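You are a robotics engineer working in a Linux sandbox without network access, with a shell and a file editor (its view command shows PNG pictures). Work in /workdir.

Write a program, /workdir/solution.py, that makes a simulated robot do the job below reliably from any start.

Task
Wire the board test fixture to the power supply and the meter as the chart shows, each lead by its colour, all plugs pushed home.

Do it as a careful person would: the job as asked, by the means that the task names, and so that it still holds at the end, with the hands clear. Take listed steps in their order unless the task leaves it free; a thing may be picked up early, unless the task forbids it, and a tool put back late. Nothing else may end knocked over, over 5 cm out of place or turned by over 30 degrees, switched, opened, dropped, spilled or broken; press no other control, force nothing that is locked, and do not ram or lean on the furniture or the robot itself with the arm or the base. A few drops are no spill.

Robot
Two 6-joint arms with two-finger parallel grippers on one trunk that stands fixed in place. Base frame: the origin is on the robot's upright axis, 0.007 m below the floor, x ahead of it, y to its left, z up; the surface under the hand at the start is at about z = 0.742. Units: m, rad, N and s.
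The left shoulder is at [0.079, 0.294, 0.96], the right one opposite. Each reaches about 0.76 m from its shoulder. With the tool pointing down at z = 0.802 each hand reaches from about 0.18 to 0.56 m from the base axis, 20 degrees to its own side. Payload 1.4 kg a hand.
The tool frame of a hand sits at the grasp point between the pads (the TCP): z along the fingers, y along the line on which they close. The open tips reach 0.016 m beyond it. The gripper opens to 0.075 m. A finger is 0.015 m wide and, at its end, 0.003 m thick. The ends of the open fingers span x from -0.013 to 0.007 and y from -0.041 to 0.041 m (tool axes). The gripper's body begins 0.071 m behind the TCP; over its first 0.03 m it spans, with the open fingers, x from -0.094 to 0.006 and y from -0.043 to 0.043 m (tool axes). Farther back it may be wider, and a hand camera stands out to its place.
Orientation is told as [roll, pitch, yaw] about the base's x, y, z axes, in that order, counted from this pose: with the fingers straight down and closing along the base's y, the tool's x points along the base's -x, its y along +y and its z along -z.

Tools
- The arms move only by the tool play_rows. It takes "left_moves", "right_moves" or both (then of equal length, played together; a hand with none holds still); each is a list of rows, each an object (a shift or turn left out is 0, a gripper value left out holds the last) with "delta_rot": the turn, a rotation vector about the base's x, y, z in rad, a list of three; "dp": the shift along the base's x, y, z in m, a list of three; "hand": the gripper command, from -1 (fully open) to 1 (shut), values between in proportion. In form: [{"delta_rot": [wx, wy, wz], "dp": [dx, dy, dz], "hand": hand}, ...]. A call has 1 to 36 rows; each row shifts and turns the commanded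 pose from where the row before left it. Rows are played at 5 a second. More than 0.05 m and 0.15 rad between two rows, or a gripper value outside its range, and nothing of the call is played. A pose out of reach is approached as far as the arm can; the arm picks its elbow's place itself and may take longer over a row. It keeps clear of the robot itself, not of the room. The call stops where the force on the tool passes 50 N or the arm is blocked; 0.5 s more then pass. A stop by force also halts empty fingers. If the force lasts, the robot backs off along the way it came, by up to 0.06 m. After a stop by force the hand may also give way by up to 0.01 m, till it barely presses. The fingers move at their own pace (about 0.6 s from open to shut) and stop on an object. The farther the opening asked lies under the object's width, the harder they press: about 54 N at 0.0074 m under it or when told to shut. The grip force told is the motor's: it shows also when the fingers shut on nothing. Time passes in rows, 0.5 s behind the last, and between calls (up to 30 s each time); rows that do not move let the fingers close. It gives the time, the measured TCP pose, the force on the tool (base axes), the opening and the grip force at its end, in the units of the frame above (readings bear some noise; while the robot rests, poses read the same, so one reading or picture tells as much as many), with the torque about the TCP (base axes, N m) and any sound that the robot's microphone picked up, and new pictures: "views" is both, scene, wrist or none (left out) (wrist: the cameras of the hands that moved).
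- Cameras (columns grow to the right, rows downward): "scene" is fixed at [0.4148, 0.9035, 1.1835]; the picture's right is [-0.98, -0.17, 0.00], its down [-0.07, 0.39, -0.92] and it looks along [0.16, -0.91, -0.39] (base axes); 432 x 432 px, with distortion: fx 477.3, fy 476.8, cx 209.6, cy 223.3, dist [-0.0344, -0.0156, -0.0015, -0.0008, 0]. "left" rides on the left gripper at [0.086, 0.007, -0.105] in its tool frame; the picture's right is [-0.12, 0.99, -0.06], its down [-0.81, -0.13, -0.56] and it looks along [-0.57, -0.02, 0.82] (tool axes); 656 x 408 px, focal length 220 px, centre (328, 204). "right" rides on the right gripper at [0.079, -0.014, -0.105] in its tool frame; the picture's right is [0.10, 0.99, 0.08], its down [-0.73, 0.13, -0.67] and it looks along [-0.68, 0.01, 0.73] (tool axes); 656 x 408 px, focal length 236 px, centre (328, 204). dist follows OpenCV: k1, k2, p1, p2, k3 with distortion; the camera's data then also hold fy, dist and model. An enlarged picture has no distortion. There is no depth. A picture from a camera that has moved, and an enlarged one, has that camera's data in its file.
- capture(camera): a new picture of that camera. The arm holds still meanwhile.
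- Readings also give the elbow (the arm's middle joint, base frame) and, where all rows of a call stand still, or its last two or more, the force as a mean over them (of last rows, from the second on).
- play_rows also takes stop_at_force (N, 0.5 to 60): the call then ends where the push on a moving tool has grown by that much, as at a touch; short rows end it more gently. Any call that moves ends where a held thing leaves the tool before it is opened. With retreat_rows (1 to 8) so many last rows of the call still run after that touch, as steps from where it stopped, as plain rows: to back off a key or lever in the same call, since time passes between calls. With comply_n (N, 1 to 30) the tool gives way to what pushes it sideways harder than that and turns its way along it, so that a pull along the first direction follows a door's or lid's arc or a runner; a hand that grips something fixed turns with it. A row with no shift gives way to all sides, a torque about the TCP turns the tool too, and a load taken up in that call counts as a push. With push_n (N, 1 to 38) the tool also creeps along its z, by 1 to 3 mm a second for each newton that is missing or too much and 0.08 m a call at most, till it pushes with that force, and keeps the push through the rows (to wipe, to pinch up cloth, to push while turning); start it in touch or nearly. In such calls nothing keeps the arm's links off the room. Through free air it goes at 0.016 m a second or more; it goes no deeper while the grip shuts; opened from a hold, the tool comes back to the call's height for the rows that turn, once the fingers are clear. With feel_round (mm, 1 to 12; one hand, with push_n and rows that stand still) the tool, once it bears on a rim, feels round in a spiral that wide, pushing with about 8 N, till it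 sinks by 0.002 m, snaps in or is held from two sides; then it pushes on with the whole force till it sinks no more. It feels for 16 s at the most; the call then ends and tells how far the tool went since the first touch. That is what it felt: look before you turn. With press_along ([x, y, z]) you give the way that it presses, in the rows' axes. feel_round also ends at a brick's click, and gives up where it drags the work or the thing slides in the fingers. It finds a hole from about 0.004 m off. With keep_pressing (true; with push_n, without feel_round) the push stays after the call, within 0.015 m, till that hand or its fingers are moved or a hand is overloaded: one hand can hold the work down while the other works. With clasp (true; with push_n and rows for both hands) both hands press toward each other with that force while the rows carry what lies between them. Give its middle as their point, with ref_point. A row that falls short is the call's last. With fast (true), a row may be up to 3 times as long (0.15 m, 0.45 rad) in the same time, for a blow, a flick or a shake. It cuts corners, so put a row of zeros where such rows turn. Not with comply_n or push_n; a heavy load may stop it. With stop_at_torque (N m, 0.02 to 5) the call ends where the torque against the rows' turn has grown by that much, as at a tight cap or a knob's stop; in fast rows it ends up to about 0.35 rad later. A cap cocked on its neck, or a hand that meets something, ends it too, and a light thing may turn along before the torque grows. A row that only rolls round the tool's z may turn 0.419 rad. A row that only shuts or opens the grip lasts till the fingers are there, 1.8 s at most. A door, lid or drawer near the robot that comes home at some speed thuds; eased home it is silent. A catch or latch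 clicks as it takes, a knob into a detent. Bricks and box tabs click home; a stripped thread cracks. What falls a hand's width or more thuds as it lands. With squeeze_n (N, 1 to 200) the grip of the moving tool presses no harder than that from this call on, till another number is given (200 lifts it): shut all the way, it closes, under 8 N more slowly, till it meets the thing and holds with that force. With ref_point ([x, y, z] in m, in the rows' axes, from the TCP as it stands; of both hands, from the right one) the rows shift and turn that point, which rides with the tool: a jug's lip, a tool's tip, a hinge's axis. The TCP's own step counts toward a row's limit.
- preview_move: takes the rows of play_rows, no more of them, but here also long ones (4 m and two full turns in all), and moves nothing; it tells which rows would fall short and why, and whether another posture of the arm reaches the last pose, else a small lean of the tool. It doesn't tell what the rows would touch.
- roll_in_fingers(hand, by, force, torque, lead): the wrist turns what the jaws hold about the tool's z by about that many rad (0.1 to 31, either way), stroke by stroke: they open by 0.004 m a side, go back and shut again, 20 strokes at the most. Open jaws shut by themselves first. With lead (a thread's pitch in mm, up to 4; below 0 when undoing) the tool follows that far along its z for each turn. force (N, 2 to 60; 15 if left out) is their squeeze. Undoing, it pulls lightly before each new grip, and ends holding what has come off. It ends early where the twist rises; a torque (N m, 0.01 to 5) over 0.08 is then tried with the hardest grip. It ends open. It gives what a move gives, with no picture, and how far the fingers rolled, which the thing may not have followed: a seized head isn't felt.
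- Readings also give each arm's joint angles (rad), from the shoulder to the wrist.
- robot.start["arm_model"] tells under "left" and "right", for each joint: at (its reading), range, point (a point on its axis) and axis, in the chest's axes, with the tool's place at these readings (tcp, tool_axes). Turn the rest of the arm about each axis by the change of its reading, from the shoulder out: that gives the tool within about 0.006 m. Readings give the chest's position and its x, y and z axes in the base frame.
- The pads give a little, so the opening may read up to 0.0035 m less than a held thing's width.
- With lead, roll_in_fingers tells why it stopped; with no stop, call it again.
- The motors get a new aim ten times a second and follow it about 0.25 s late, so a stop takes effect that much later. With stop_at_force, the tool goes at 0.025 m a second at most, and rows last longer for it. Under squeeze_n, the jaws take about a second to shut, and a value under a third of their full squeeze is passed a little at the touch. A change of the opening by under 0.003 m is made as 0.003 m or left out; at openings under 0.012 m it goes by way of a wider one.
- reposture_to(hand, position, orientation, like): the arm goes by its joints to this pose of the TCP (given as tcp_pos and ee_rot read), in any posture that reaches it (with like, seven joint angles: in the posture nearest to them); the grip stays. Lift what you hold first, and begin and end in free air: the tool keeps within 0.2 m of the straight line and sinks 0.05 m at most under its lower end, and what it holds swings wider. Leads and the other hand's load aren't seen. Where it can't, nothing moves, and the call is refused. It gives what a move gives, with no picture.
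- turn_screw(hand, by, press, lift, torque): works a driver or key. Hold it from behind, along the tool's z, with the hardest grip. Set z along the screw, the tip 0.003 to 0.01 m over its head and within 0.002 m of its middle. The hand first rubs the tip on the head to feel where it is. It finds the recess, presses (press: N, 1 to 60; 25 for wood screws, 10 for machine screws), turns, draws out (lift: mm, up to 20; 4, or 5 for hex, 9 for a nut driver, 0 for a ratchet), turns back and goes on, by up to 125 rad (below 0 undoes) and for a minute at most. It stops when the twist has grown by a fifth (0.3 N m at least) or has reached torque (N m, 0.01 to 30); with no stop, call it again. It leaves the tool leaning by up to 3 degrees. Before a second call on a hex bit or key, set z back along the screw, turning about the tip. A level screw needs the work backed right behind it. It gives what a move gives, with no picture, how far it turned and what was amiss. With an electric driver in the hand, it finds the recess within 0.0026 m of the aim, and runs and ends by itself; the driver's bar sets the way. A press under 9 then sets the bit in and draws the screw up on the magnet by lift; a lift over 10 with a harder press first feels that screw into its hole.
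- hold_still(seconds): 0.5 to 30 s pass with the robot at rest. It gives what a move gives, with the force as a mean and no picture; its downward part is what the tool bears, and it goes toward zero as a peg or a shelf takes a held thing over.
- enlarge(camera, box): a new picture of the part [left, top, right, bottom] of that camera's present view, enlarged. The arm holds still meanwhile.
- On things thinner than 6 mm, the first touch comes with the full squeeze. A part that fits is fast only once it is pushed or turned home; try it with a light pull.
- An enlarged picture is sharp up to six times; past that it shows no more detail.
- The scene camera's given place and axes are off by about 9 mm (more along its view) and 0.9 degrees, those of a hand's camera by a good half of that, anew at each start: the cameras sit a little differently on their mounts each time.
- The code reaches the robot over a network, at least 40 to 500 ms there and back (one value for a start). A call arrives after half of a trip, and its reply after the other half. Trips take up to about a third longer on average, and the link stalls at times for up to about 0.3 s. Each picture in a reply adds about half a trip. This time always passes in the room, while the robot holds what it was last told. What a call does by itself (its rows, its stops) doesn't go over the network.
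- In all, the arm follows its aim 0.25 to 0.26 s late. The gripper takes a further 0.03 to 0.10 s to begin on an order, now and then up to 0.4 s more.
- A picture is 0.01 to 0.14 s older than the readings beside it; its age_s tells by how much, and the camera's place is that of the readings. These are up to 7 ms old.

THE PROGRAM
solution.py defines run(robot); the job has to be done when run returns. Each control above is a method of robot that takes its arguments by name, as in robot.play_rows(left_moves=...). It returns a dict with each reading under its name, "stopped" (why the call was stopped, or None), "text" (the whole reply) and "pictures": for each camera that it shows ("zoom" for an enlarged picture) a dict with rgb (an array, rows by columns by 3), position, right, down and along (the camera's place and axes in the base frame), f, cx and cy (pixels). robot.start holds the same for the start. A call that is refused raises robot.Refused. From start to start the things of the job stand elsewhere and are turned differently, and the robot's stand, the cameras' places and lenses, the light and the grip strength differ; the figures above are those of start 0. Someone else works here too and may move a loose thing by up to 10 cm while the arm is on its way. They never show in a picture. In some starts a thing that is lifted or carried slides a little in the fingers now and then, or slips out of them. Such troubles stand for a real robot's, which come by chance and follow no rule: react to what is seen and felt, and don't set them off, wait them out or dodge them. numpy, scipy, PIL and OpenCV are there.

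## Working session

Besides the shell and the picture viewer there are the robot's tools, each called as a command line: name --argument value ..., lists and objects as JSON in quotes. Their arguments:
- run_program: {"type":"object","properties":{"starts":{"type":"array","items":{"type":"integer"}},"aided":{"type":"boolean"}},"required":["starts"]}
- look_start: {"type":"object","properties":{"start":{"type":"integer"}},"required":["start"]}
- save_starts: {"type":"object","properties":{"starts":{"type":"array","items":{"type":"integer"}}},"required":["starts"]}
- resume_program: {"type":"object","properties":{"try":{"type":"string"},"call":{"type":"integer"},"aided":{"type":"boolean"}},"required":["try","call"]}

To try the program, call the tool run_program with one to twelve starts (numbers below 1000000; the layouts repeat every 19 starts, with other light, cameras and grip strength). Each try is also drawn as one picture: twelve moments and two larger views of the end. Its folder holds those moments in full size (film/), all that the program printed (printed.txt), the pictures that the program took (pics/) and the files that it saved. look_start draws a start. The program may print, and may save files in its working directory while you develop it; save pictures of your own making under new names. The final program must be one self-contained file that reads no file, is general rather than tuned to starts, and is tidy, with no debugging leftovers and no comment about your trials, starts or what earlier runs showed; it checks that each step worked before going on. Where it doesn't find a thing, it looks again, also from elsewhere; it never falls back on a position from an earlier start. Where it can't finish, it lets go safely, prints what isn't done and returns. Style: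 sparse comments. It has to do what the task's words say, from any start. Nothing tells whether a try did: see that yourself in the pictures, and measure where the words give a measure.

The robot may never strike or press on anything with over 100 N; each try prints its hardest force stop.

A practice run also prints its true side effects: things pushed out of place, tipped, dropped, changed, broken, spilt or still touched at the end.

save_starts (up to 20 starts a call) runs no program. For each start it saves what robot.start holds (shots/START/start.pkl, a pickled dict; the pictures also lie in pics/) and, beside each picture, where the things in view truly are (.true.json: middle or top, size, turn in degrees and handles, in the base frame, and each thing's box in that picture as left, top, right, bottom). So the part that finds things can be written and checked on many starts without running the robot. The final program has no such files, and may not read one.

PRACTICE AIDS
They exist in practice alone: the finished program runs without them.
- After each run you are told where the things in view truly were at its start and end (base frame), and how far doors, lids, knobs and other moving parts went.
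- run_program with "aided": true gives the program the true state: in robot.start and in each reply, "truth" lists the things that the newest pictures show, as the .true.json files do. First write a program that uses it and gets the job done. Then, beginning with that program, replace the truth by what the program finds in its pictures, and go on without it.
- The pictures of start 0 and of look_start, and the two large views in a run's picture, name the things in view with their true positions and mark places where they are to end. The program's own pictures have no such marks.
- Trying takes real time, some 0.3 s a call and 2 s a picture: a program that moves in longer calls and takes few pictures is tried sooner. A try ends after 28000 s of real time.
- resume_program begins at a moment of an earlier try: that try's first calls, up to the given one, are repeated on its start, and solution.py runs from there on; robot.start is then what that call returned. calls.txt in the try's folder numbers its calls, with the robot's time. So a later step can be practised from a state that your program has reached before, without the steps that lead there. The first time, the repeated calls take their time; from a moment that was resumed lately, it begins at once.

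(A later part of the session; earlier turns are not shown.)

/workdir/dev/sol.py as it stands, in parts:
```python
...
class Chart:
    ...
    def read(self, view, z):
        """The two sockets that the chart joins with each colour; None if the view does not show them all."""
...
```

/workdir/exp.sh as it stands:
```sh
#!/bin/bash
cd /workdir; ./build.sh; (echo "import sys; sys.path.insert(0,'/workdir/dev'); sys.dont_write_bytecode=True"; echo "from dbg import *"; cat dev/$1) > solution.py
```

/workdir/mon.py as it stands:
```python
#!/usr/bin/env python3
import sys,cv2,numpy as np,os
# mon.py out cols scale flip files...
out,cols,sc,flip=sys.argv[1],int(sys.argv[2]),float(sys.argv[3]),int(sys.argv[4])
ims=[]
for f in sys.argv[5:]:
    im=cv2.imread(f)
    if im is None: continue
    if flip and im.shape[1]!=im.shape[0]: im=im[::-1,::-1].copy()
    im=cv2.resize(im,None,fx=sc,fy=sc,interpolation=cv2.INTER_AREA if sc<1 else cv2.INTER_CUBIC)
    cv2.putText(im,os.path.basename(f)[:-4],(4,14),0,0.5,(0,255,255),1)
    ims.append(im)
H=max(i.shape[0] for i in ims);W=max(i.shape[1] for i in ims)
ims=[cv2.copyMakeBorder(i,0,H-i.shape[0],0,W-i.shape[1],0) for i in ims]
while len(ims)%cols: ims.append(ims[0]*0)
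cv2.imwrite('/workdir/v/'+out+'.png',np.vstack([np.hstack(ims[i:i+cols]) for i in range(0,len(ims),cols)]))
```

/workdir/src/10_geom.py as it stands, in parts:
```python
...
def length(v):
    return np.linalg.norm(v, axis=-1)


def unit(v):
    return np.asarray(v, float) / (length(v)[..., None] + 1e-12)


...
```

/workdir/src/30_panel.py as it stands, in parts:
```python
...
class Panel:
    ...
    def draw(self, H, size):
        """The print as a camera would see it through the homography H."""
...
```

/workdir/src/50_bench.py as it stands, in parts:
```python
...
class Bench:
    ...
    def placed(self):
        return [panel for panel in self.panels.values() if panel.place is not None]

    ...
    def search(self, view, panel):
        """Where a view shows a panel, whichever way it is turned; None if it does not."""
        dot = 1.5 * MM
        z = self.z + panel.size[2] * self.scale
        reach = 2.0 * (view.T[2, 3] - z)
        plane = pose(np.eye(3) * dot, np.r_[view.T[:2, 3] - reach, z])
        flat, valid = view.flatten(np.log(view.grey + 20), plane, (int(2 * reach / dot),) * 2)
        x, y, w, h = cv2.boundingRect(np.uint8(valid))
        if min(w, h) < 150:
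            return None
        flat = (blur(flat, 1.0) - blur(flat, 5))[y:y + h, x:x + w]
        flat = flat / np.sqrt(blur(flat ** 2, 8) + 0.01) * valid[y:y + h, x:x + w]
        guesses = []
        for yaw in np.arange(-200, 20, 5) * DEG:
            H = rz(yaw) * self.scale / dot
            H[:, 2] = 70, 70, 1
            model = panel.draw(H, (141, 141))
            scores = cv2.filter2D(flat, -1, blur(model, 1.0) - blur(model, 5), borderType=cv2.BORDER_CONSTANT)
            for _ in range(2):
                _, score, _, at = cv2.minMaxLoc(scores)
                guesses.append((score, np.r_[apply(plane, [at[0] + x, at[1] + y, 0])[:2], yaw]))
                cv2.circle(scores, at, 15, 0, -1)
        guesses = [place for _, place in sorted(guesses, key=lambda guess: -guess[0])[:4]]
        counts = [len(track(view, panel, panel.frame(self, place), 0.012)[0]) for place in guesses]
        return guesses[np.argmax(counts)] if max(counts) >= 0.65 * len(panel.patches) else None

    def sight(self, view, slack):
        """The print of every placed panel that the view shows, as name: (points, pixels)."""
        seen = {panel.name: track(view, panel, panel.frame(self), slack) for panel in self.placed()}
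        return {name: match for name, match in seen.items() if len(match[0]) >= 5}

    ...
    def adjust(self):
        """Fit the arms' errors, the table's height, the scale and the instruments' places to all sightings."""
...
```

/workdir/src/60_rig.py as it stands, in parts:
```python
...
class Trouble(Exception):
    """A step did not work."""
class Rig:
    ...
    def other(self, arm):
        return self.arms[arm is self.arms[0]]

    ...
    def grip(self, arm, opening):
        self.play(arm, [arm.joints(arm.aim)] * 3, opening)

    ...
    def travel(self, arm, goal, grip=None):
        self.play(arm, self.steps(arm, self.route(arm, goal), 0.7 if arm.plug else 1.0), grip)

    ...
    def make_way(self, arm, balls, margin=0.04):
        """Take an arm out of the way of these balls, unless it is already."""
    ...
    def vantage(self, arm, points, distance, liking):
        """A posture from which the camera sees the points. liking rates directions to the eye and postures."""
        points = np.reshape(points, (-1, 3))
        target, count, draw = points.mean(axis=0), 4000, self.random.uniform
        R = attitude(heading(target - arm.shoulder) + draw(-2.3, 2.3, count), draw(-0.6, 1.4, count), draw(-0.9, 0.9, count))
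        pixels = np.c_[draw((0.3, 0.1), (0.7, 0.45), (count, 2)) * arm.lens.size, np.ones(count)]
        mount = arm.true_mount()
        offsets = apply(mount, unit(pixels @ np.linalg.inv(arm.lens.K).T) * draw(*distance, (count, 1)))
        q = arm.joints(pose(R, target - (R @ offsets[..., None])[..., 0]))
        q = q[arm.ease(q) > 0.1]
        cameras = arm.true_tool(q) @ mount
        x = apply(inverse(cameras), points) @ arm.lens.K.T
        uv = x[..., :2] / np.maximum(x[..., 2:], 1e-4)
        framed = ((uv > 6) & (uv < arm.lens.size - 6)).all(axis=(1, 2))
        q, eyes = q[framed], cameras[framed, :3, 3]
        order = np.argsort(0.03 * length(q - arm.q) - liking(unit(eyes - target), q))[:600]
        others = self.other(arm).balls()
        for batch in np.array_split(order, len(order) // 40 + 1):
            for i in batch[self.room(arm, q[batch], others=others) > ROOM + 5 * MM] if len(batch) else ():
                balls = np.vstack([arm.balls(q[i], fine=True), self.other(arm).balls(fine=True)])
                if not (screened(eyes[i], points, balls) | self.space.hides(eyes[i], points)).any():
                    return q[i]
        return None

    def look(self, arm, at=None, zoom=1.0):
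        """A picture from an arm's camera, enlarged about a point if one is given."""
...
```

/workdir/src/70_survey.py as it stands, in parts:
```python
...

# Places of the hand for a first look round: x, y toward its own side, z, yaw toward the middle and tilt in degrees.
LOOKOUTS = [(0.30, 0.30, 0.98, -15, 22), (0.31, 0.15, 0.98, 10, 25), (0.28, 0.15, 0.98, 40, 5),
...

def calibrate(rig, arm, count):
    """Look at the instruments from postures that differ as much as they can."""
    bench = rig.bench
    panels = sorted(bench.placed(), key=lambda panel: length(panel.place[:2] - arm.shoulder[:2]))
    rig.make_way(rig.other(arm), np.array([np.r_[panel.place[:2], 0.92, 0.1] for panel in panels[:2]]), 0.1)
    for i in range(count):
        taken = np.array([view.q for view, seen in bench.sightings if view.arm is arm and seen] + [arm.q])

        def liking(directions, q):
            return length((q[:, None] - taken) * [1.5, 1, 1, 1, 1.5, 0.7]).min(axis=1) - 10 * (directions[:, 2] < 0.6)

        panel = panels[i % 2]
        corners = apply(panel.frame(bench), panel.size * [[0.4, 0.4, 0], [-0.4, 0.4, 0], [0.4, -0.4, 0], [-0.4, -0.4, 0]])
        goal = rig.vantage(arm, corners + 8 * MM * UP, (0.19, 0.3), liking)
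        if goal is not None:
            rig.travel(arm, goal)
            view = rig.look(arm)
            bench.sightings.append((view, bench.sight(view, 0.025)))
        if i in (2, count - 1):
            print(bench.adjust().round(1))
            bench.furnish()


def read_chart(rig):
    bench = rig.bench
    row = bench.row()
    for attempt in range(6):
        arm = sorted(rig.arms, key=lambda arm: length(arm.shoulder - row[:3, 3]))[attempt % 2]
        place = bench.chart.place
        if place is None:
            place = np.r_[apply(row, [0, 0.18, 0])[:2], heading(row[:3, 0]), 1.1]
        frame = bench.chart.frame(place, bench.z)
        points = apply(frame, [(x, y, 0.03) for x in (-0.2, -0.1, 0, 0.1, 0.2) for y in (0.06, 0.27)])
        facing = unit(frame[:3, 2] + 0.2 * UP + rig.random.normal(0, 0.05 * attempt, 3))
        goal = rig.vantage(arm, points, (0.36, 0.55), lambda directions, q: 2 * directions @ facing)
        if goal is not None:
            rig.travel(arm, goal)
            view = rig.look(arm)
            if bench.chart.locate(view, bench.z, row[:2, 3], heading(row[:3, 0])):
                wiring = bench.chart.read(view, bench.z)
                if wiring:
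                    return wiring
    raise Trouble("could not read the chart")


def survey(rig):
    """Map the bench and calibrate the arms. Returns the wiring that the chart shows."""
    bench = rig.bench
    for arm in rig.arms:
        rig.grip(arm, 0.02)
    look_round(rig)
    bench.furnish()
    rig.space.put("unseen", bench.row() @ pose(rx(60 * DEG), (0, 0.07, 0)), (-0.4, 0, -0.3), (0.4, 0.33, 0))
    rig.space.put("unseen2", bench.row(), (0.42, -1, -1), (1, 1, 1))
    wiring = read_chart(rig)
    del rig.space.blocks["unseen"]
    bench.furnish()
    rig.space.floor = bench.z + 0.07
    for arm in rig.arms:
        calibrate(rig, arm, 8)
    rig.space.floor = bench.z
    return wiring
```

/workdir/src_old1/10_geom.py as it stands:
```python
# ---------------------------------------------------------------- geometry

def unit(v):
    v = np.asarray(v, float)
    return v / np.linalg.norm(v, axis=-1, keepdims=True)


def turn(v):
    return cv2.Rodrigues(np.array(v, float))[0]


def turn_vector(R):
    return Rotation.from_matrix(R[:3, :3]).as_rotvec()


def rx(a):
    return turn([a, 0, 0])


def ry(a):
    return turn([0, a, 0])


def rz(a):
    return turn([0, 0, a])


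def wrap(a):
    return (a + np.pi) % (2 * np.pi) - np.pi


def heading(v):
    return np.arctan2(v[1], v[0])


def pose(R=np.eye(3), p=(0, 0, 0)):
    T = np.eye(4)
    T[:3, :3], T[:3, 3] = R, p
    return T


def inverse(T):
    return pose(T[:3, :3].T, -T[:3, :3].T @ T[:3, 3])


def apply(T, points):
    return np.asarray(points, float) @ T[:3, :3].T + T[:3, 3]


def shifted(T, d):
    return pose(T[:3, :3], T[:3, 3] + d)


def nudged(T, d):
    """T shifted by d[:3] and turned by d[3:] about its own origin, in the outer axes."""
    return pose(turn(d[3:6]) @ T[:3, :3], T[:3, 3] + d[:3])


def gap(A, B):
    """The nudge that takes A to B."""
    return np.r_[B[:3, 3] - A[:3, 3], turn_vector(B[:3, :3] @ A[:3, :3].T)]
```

run_program --starts '[19,21]' --aided true

```text
start 19: the program crashed; ended at 23 s after 16 calls; force stops 0; side effects: none; picture: runs/018_start19/film.png
truly, at the start (base frame, m): red test lead middle [0.564, 0.361, 0.746]; red plug middle [0.451, 0.421, 0.748], turned 47.0 degrees; red plug middle [0.47, 0.46, 0.747], turned 56.0 degrees; black test lead middle [0.557, 0.378, 0.745]; black plug middle [0.449, 0.302, 0.747], turned 111.0 degrees; black plug middle [0.43, 0.343, 0.747], turned 114.0 degrees; white test lead middle [0.589, -0.197, 0.76]; white plug middle [0.511, -0.274, 0.746], turned 158.0 degrees; white plug middle [0.494, -0.272, 0.749], turned 150.0 degrees; yellow test lead middle [0.565, -0.322, 0.745]; yellow plug middle [0.497, -0.434, 0.747], turned 126.0 degrees; yellow plug middle [0.473, -0.411, 0.747], turned 159.0 degrees; bench meter middle [0.517, -0.15, 0.765], turned -102.0 degrees; board test fixture middle [0.526, 0.023, 0.761], turned -93.0 degrees; bench power supply middle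 [0.573, 0.218, 0.769], turned -86.0 degrees
truly, at the end (base frame, m): red test lead middle [0.564, 0.361, 0.746]; red plug middle [0.451, 0.421, 0.748], turned 47.0 degrees; red plug middle [0.47, 0.46, 0.747], turned 56.0 degrees; black test lead middle [0.557, 0.378, 0.745]; black plug middle [0.449, 0.302, 0.747], turned 111.0 degrees; black plug middle [0.43, 0.343, 0.747], turned 114.0 degrees; white test lead middle [0.589, -0.197, 0.76]; white plug middle [0.511, -0.274, 0.746], turned 158.0 degrees; white plug middle [0.494, -0.272, 0.749], turned 150.0 degrees; yellow test lead middle [0.565, -0.322, 0.745]; yellow plug middle [0.497, -0.434, 0.747], turned 126.0 degrees; yellow plug middle [0.473, -0.411, 0.747], turned 159.0 degrees; bench meter middle [0.517, -0.15, 0.765], turned -102.0 degrees; board test fixture middle [0.526, 0.023, 0.761], turned -93.0 degrees; bench power supply middle [0.573, 0.218, 0.769], turned -86.0 degrees
Traceback (most recent call last):
  File "solution.py", line 11, in run
    w=survey(rig); print(w,b.chart.place,b.chart.score,b.z,b.scale,rig.reply['t'],time.time()-t0); save_rig(rig,w)
  File "/workdir/dev/sol.py", line 1122, in survey
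    wiring = read_chart(rig)
  File "/workdir/dev/sol.py", line 1110, in read_chart
    raise Trouble("could not read the chart")
sol.Trouble: could not read the chart

start 21: the program crashed; ended at 47 s after 26 calls; force stops 0; side effects: none; picture: runs/018_start21/film.png
truly, at the start (base frame, m): red test lead middle [0.393, 0.287, 0.729]; red plug middle [0.303, 0.216, 0.732], turned 92.0 degrees; red plug middle [0.242, 0.277, 0.732], turned 96.0 degrees; black test lead middle [0.369, 0.162, 0.766]; black plug middle [0.254, 0.135, 0.732], turned 79.0 degrees; black plug middle [0.258, 0.202, 0.732], turned 84.0 degrees; white test lead middle [0.596, -0.274, 0.729]; white plug middle [0.476, -0.284, 0.731], turned 67.0 degrees; white plug middle [0.468, -0.226, 0.731], turned 101.0 degrees; yellow test lead middle [0.456, -0.439, 0.731]; yellow plug middle [0.357, -0.443, 0.732], turned 131.0 degrees; yellow plug middle [0.322, -0.462, 0.732], turned 82.0 degrees; bench meter middle [0.318, -0.261, 0.75], turned -101.0 degrees; bench power supply middle [0.397, 0.119, 0.754], turned -88.0 degrees; board test fixture middle [0.365, -0.07, 0.745], turned -84.0 degrees; wiring chart middle [0.647, -0.037, 0.85], turned -91.0 degrees
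truly, at the end (base frame, m): red test lead middle [0.393, 0.287, 0.729]; red plug middle [0.303, 0.216, 0.732], turned 92.0 degrees; red plug middle [0.242, 0.277, 0.732], turned 96.0 degrees; black test lead middle [0.369, 0.162, 0.766]; black plug middle [0.258, 0.202, 0.732], turned 84.0 degrees; white test lead middle [0.596, -0.274, 0.729]; white plug middle [0.476, -0.284, 0.731], turned 67.0 degrees; white plug middle [0.468, -0.226, 0.731], turned 101.0 degrees; yellow test lead middle [0.456, -0.439, 0.731]; yellow plug middle [0.357, -0.443, 0.732], turned 131.0 degrees; yellow plug middle [0.322, -0.462, 0.732], turned 82.0 degrees; bench power supply middle [0.397, 0.119, 0.754], turned -88.0 degrees; board test fixture middle [0.365, -0.07, 0.745], turned -84.0 degrees; bench meter middle [0.318, -0.261, 0.75], turned -101.0 degrees; wiring chart middle [0.647, -0.037, 0.85], turned -91.0 degrees
Traceback (most recent call last):
  File "solution.py", line 11, in run
    w=survey(rig); print(w,b.chart.place,b.chart.score,b.z,b.scale,rig.reply['t'],time.time()-t0); save_rig(rig,w)
  File "/workdir/dev/sol.py", line 1118, in survey
    look_round(rig)
    ~~~~~~~~~~^^^^^
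  File "/workdir/dev/sol.py", line 1065, in look_round
    raise Trouble("could not find the " + " and the ".join(missing))
sol.Trouble: could not find the supply and the meter
```

```bash
cd /workdir && ./mon.py a 4 0.6 1 $(ls runs/018_start19/pics/*.png | tail -n +4) $(ls runs/018_start21/pics/*.png | tail -n +4 | head -9)
```

```text
(no output)
```

View /workdir/v/a.png

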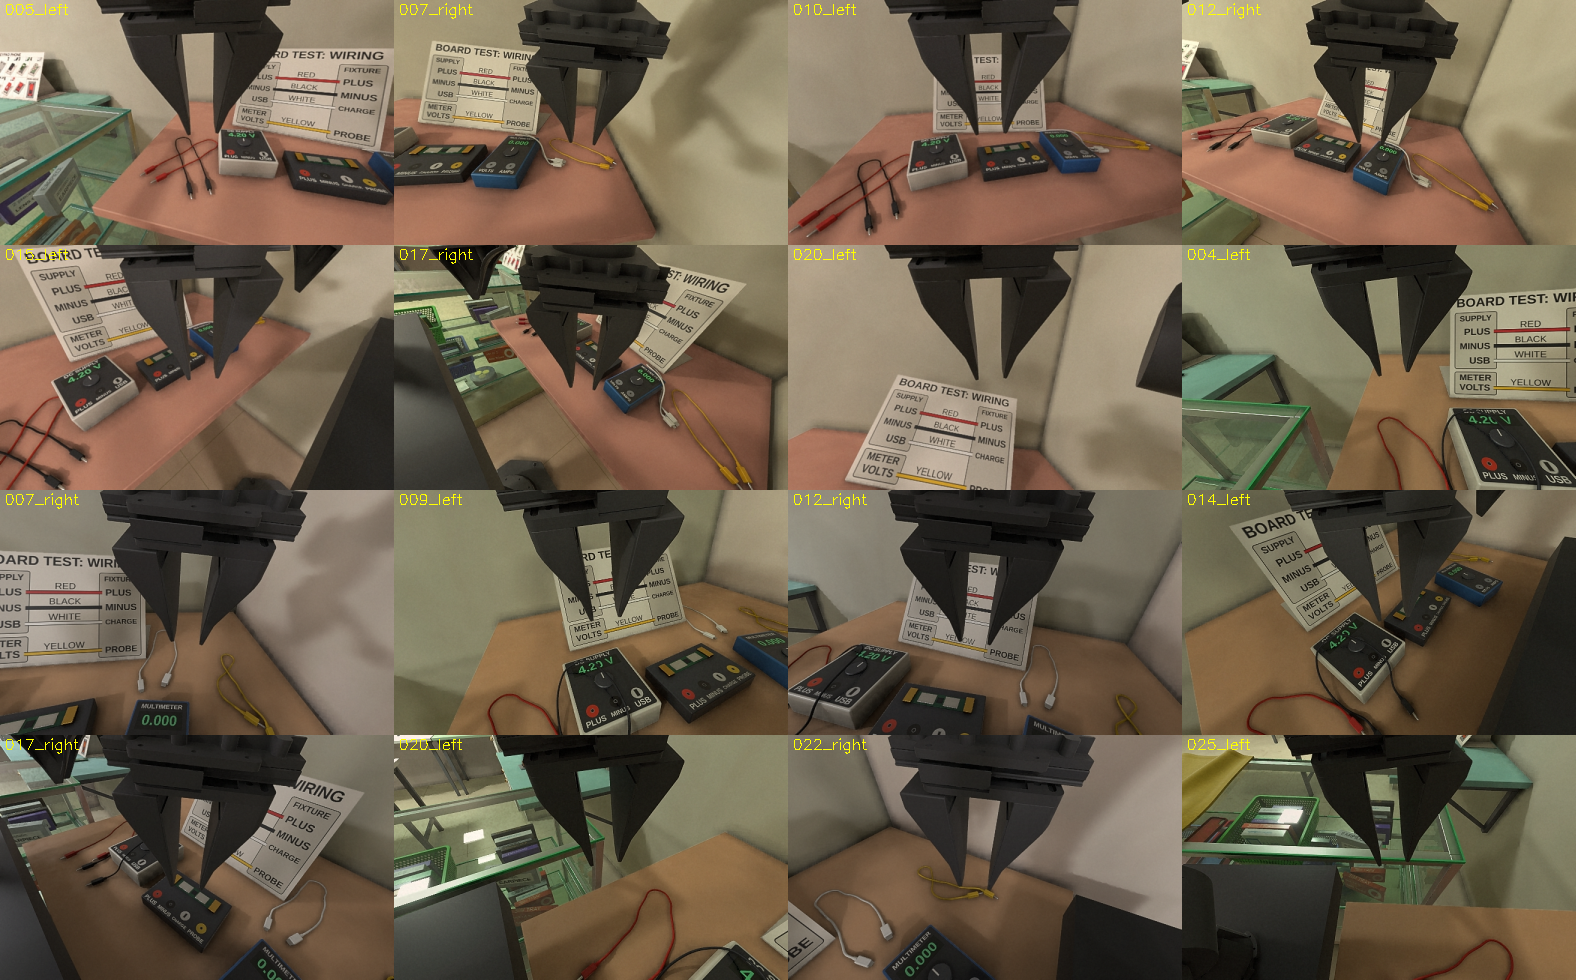

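```bash
cd /workdir && cat > ed.py <<'E'
def sub(f,a,b,n=1):
    f='/workdir/'+f; s=open(f).read(); assert s.count(a)>=1,(f,a); assert n!=1 or s.count(a)==1,(f,a,s.count(a)); open(f,'w').write(s.replace(a,b))
def cut(f,a,b,new):
    """replace from the start of a up to the start of b (None: end)"""
    f='/workdir/'+f; s=open(f).read(); i=s.index(a); j=len(s) if b is None else s.index(b,i+1); open(f,'w').write(s[:i]+new+s[j:])
E
python3 - <<'E'
from ed import *
cut('src/70_survey.py','# Places of the hand','def calibrate','''def look_down(rig, point, distance, attempt=0):
    """Bring the camera of the nearer arm over a point. Returns that arm, or None."""
    above = unit(UP + rig.random.normal(0, 0.15 * min(attempt, 3), 3))
    for arm in sorted(rig.arms, key=lambda arm: length(arm.shoulder - point)):
        rig.make_way(rig.other(arm), np.array([np.r_[point[:2], point[2] + 0.22, 0.09]]), 0.02)
        goal = rig.vantage(arm, point, distance, lambda directions, q: directions @ above)
        if goal is not None:
            rig.travel(arm, goal)
            return arm
    return None


def look_round(rig):
    """Find the three instruments, from high above."""
    bench = rig.bench
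    spots = [(0.42, 0.12), (0.42, -0.14), (0.28, -0.36), (0.28, 0.36), (0.55, 0.0)]
    for attempt in range(16):
        missing = [panel for panel in bench.panels.values() if panel.place is None]
        if not missing and attempt >= 2:
            return
        spot = spots[attempt % len(spots)]
        if attempt >= 2 and attempt % 4 and bench.placed():
            order, known = list(bench.panels.values()), bench.placed()[attempt % len(bench.placed())]
            spot = known.place[:2] + rz(known.place[2])[:2, 0] * 0.17 * (order.index(missing[0]) - order.index(known))
        arm = look_down(rig, np.r_[spot, 0.77], (0.27, 0.33), attempt // 4)
        if arm is None:
            continue
        view = rig.look(arm)
        for panel in missing:
            panel.place = bench.search(view, panel)
        bench.sightings.append((view, bench.sight(view, 0.045)))
        if any(seen for _, seen in bench.sightings):
            bench.adjust()
    raise Trouble("could not find all three instruments")


''')
sub('src/50_bench.py','>= 0.65 * len(panel.patches)','>= max(7, 0.45 * len(panel.patches))')
sub('src/70_survey.py','for y in (0.06, 0.27)])','for y in (0.03, 0.25)])')
sub('src/70_survey.py','rig.vantage(arm, points, (0.36, 0.55)','rig.vantage(arm, points, (0.33, 0.65)')
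sub('src/70_survey.py','2 * directions @ facing','directions @ facing')
sub('src/60_rig.py','points.mean(axis=0), 4000','points.mean(axis=0), 12000')
sub('src/60_rig.py','draw((0.3, 0.1), (0.7, 0.45)','draw((0.3, 0.2), (0.7, 0.45)')
sub('src/70_survey.py','rig.grip(arm, 0.02)','rig.grip(arm, 0.03)')
E
./exp.sh e8.py
```

```text
(no output)
```

run_program --starts '[19,21]' --aided true

```text
start 19: the program crashed; ended at 31 s after 12 calls; force stops 0; side effects: none; picture: runs/019_start19/film.png
truly, at the start (base frame, m): red test lead middle [0.564, 0.361, 0.746]; red plug middle [0.451, 0.421, 0.748], turned 47.0 degrees; red plug middle [0.47, 0.46, 0.747], turned 56.0 degrees; black test lead middle [0.557, 0.378, 0.745]; black plug middle [0.449, 0.302, 0.747], turned 111.0 degrees; black plug middle [0.43, 0.343, 0.747], turned 114.0 degrees; white test lead middle [0.589, -0.197, 0.76]; white plug middle [0.511, -0.274, 0.746], turned 158.0 degrees; white plug middle [0.494, -0.272, 0.749], turned 150.0 degrees; yellow test lead middle [0.565, -0.322, 0.745]; yellow plug middle [0.497, -0.434, 0.747], turned 126.0 degrees; yellow plug middle [0.473, -0.411, 0.747], turned 159.0 degrees; bench meter middle [0.517, -0.15, 0.765], turned -102.0 degrees; board test fixture middle [0.526, 0.023, 0.761], turned -93.0 degrees; bench power supply middle [0.573, 0.218, 0.769], turned -86.0 degrees
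truly, at the end (base frame, m): red test lead middle [0.564, 0.361, 0.746]; red plug middle [0.451, 0.421, 0.748], turned 47.0 degrees; black test lead middle [0.557, 0.378, 0.745]; black plug middle [0.449, 0.302, 0.747], turned 111.0 degrees; black plug middle [0.43, 0.343, 0.747], turned 114.0 degrees; white test lead middle [0.589, -0.197, 0.76]; yellow test lead middle [0.565, -0.322, 0.745]; yellow plug middle [0.497, -0.434, 0.747], turned 126.0 degrees; yellow plug middle [0.473, -0.411, 0.747], turned 159.0 degrees; board test fixture middle [0.526, 0.023, 0.761], turned -93.0 degrees; bench power supply middle [0.573, 0.218, 0.769], turned -86.0 degrees; bench meter middle [0.517, -0.15, 0.765], turned -102.0 degrees; wiring chart middle [0.82, 0.001, 0.883], turned -104.0 degrees
Traceback (most recent call last):
  File "solution.py", line 11, in run
    w=survey(rig); print(w,b.chart.place,b.chart.score,b.z,b.scale,rig.reply['t'],time.time()-t0); save_rig(rig,w)
  File "/workdir/dev/sol.py", line 1131, in survey
    wiring = read_chart(rig)
  File "/workdir/dev/sol.py", line 1119, in read_chart
    raise Trouble("could not read the chart")
sol.Trouble: could not read the chart

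start 21: the program crashed; ended at 108 s after 45 calls; force stops 0; side effects: none; picture: runs/019_start21/film.png
truly, at the start (base frame, m): red test lead middle [0.393, 0.287, 0.729]; red plug middle [0.303, 0.216, 0.732], turned 92.0 degrees; red plug middle [0.242, 0.277, 0.732], turned 96.0 degrees; black test lead middle [0.369, 0.162, 0.766]; black plug middle [0.254, 0.135, 0.732], turned 79.0 degrees; black plug middle [0.258, 0.202, 0.732], turned 84.0 degrees; white test lead middle [0.596, -0.274, 0.729]; white plug middle [0.476, -0.284, 0.731], turned 67.0 degrees; white plug middle [0.468, -0.226, 0.731], turned 101.0 degrees; yellow test lead middle [0.456, -0.439, 0.731]; yellow plug middle [0.357, -0.443, 0.732], turned 131.0 degrees; yellow plug middle [0.322, -0.462, 0.732], turned 82.0 degrees; bench meter middle [0.318, -0.261, 0.75], turned -101.0 degrees; bench power supply middle [0.397, 0.119, 0.754], turned -88.0 degrees; board test fixture middle [0.365, -0.07, 0.745], turned -84.0 degrees; wiring chart middle [0.647, -0.037, 0.85], turned -91.0 degrees
truly, at the end (base frame, m): red test lead middle [0.393, 0.287, 0.729]; red plug middle [0.303, 0.216, 0.732], turned 92.0 degrees; red plug middle [0.242, 0.277, 0.732], turned 96.0 degrees; black test lead middle [0.369, 0.162, 0.766]; black plug middle [0.254, 0.135, 0.732], turned 79.0 degrees; black plug middle [0.258, 0.202, 0.732], turned 84.0 degrees; white test lead middle [0.596, -0.274, 0.729]; white plug middle [0.476, -0.284, 0.731], turned 67.0 degrees; white plug middle [0.468, -0.226, 0.731], turned 101.0 degrees; yellow test lead middle [0.456, -0.439, 0.731]; yellow plug middle [0.357, -0.443, 0.732], turned 131.0 degrees; yellow plug middle [0.322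, -0.462, 0.732], turned 82.0 degrees; board test fixture middle [0.365, -0.07, 0.745], turned -84.0 degrees; bench meter middle [0.318, -0.261, 0.75], turned -101.0 degrees; bench power supply middle [0.397, 0.119, 0.754], turned -88.0 degrees; wiring chart middle [0.647, -0.037, 0.85], turned -91.0 degrees
[0.4 0.3 0.4 0.5 0.5 0.6]
[0.4 0.2 0.5 0.5 0.6 0.6 1.  0.7 0.8 0.5 0.6]
[0.4 0.2 0.5 0.5 0.6 0.6 1.  0.7 0.8 0.5 0.6 0.4 0.6 0.3]
[0.4 0.3 0.6 0.5 0.6 0.6 1.  0.7 0.8 0.5 0.6 0.4 0.7 0.4 0.7 0.4 0.8 0.5 0.6]
{'red': [('supply', 'PLUS'), ('fixture', 'PLUS')], 'black': [('supply', 'MINUS'), ('fixture', 'MINUS')], 'white': [('supply', 'USB'), ('fixture', 'CHARGE')], 'yellow': [('meter', 'VOLTS'), ('fixture', 'PROBE')]} [ 0.5701 -0.0395 -1.5918  0.9417] 0.7634249925613403 0.7288190259322462 1.0142457944939358 107.6 90.00489974021912
Traceback (most recent call last):
  File "solution.py", line 11, in run
    w=survey(rig); print(w,b.chart.place,b.chart.score,b.z,b.scale,rig.reply['t'],time.time()-t0); save_rig(rig,w)
                                                                                                   ~~~~~~~~^^^^^^^
  File "/workdir/dev/dbg.py", line 20, in save_rig
    pickle.dump((rig, extra), open(f'rig{r.n}.pkl', 'wb')); rig.robot = r; rig.bench.sightings = sg; rig.bench.panels = P; print('saved at', r.n)
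    ~~~~~~~~~~~^^^^^^^^^^^^^^^^^^^^^^^^^^^^^^^^^^^^^^^^^^^
AttributeError: Can't get local object 'run.<locals>.lk'
```

```bash
cd /workdir && ./mon.py a 4 0.5 1 $(ls runs/019_start19/pics/*.png | tail -n +4 | head -4) $(ls runs/019_start21/pics/*.png | tail -n +4 | head -12)
```

```text
(no output)
```

View /workdir/v/a.png

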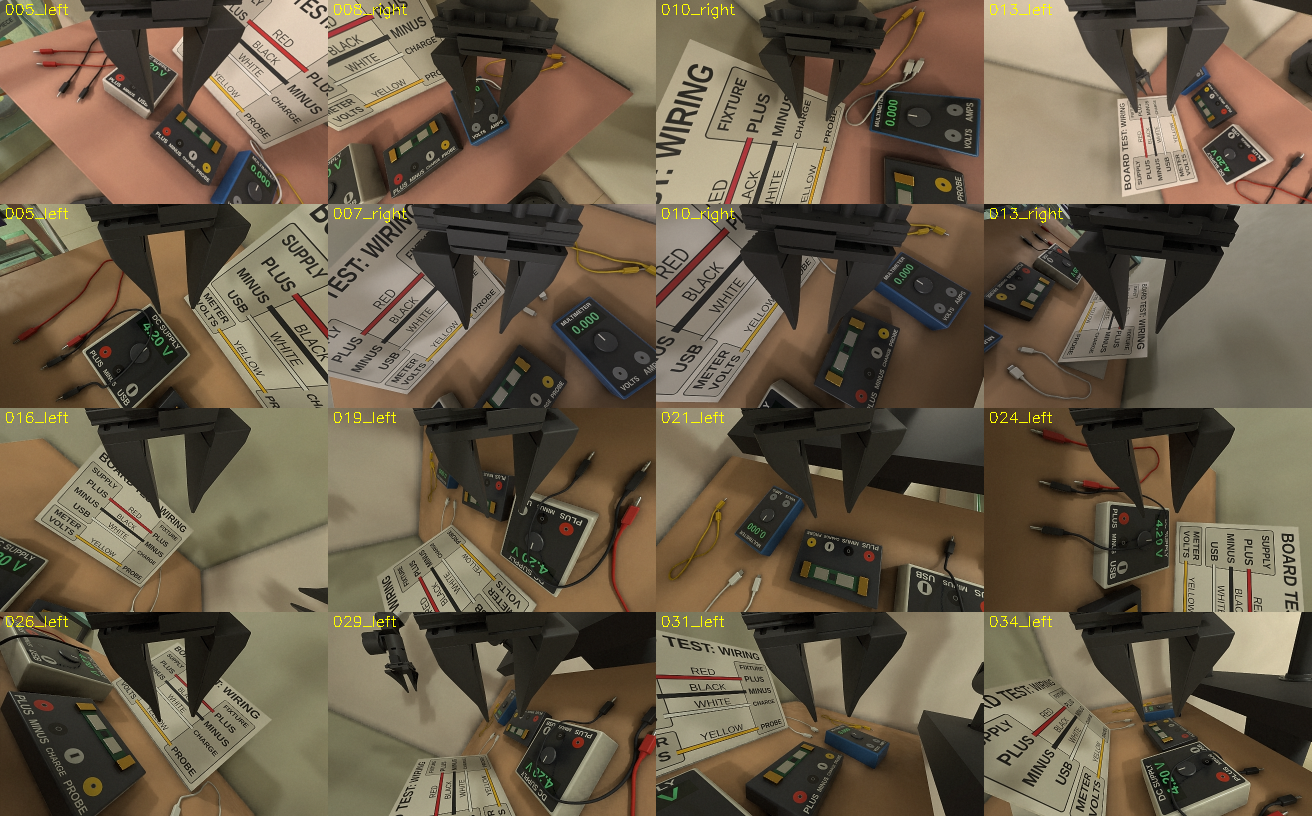

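```bash
cd /workdir && ls && wc -l src/*.py dev/*.py && cat src/00_head.py src/10_geom.py src/20_view.py
```

```text
build.sh
dev
ed.py
exp.sh
lay.py
mon.py
pics
runs
shots
solution.py
src
src_old1
start0
t1.py
v
    15 src/00_head.py
    77 src/10_geom.py
    99 src/15_prints.py
    14 src/16_chartprint.py
    74 src/20_view.py
   145 src/30_panel.py
    80 src/35_chart.py
    86 src/38_shape.py
   117 src/40_arm.py
   120 src/50_bench.py
   189 src/60_rig.py
   100 src/70_survey.py
    80 dev/base.py
    48 dev/dbg.py
    27 dev/e1.py
    32 dev/e2.py
    16 dev/e3.py
    17 dev/e4.py
    28 dev/e5.py
    23 dev/e6.py
    13 dev/e7.py
    29 dev/e8.py
    11 dev/mkchart.py
    70 dev/mkpanel.py
    33 dev/mkpanel2.py
    33 dev/mkpanel3.py
    99 dev/prints.py
  1138 dev/sol.py
    19 dev/t10.py
    15 dev/t2.py
    28 dev/t3.py
    26 dev/t4.py
    14 dev/t5.py
    18 dev/t6.py
    22 dev/t7.py
    14 dev/t8.py
    20 dev/t9.py
  2989 total
"""Wire the board test fixture to the power supply and the meter."""
import base64
import itertools
import zlib

import cv2
import numpy as np
from scipy.ndimage import map_coordinates
from scipy.optimize import least_squares, linear_sum_assignment, minimize
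from scipy.spatial.transform import Rotation

MM = 0.001
DEG = np.pi / 180
UP = np.array([0.0, 0.0, 1.0])
DOWN = np.diag([-1.0, 1.0, -1.0])
# ---------------------------------------------------------------- geometry

def length(v):
    return np.linalg.norm(v, axis=-1)


def unit(v):
    return np.asarray(v, float) / (length(v)[..., None] + 1e-12)


def turn(v):
    return cv2.Rodrigues(np.array(v, float))[0]


def turns(axis, angles):
    """Rotation matrices about one base axis."""
    c, s = np.cos(angles), np.sin(angles)
    R = np.zeros(np.shape(angles) + (3, 3))
    i, j = (axis + 1) % 3, (axis + 2) % 3
    R[..., axis, axis], R[..., i, i], R[..., j, j], R[..., i, j], R[..., j, i] = 1, c, c, -s, s
    return R


def rx(angles):
    return turns(0, angles)


def ry(angles):
    return turns(1, angles)


def rz(angles):
    return turns(2, angles)


def attitude(yaw, tilt, lean=0.0):
    """The tool's axes, counted from straight down; a tilt above zero lowers the camera."""
    return rz(yaw) @ ry(-tilt) @ rx(lean) @ DOWN


def wrap(a):
    return (a + np.pi) % (2 * np.pi) - np.pi


def heading(v):
    return np.arctan2(v[..., 1], v[..., 0])


def pose(R=np.eye(3), p=(0, 0, 0)):
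    T = np.zeros(np.broadcast_shapes(np.shape(R)[:-2], np.shape(p)[:-1]) + (4, 4))
    T[..., :3, :3], T[..., :3, 3], T[..., 3, 3] = R, p, 1
    return T


def inverse(T):
    R = np.swapaxes(T[..., :3, :3], -1, -2)
    return pose(R, -(R @ T[..., :3, 3:])[..., 0])


def apply(T, points):
    points = np.asarray(points, float)
    origin = T[..., None, :3, 3] if points.ndim > 1 else T[..., :3, 3]
    return points @ np.swapaxes(T[..., :3, :3], -1, -2) + origin


def shifted(T, d):
    return pose(T[..., :3, :3], T[..., :3, 3] + d)


def nudged(T, d):
    """T shifted by d[:3] and turned by d[3:] about its own origin, in the outer axes."""
    return pose(turn(d[3:6]) @ T[:3, :3], T[:3, 3] + d[:3])


def gap(A, B):
    """The nudge that takes A to B."""
    return np.r_[B[:3, 3] - A[:3, 3], Rotation.from_matrix(B[:3, :3] @ A[:3, :3].T).as_rotvec()]
# ---------------------------------------------------------------- pictures

class View:
    """A picture with its camera's matrix K, its pose as read and its best known pose T."""

    def __init__(self, picture):
        self.rgb = picture["rgb"]
        self.grey = self.rgb.max(axis=2).astype(np.float32)
        self.size = np.array(self.grey.shape[::-1])
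        self.f = picture["f"]
        self.K = np.array([[self.f, 0, picture["cx"] - 0.5], [0, self.f, picture["cy"] - 0.5], [0, 0, 1]])
        axes = np.c_[picture["right"], picture["down"], picture["along"]]
        self.read = pose(Rotation.from_matrix(axes).as_matrix(), picture["position"])
        self.T = self.read
        self.balls = np.zeros((0, 4))

    @property
    def eye(self):
        return self.T[:3, 3]

    def project(self, points, T=None):
        x = apply(inverse(self.T if T is None else T), points) @ self.K.T
        return x[..., :2] / np.maximum(x[..., 2:], 1e-4)

    def rays(self, pixels):
        pixels = np.asarray(pixels, float)
        x = np.concatenate([pixels, np.ones(pixels.shape[:-1] + (1,))], axis=-1)
        return unit(x @ np.linalg.inv(self.K).T @ self.T[:3, :3].T)

    def at_height(self, pixels, z):
        d = self.rays(pixels)
        return self.T[:3, 3] + d * (z - self.T[2, 3]) / d[..., 2:]

    def shows(self, points, margin=0):
        uv = self.project(points)
        return ((uv >= margin) & (uv <= self.size - 1 - margin)).all(axis=-1)

    def unhidden(self, depth=0.6):
        """The pixels that the robot does not cover, up to that distance."""
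        mask = np.ones(self.grey.shape, np.uint8)
        angles = np.linspace(0, 2 * np.pi, 12, endpoint=False)
        for centre, radius in zip(self.balls[:, :3], self.balls[:, 3] * 1.1 + 0.5 * MM):
            ray = centre - self.eye
            if ray @ self.T[:3, 2] > radius + 5 * MM and length(ray) < depth:
                side = unit(np.cross(ray, self.T[:3, 1]))
                rim = np.outer(np.cos(angles), side) + np.outer(np.sin(angles), np.cross(unit(ray), side))
                cv2.fillConvexPoly(mask, np.int32(self.project(centre + radius * rim).round()), 0)
        return mask

    def homography(self, plane):
        return self.K @ (inverse(self.T) @ plane)[:3, [0, 1, 3]]

    def flatten(self, image, plane, size):
        """The image resampled on a plane whose axes are one dot long, and where that is valid."""
        H = self.homography(plane)
        flags = cv2.WARP_INVERSE_MAP | cv2.INTER_LINEAR
        flat = cv2.warpPerspective(image, H, size, flags=flags, borderMode=cv2.BORDER_REPLICATE)
        valid = cv2.warpPerspective(np.full(self.grey.shape, 255, np.uint8), H, size, flags=flags) == 255
        depth = H[2, 0] * np.arange(size[0]) + H[2, 1] * np.arange(size[1])[:, None] + H[2, 2]
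        return flat, valid & (depth > 0.02)


def blur(image, sigma):
    return cv2.GaussianBlur(image, (0, 0), sigma)


def summit(scores):
    """The highest inner score and its place to a fraction of a dot."""
    scores = np.nan_to_num(scores, nan=0, posinf=0, neginf=0)
    _, best, _, (x, y) = cv2.minMaxLoc(scores)
    if not (0 < x < scores.shape[1] - 1 and 0 < y < scores.shape[0] - 1):
        return 0.0, np.array([x, y], float)
    fine = [0.5 * (a - c) / (a - 2 * b + c - 1e-9) for a, b, c in (scores[y, x - 1:x + 2], scores[y - 1:y + 2, x])]
    return best, np.array([x, y]) + fine
```

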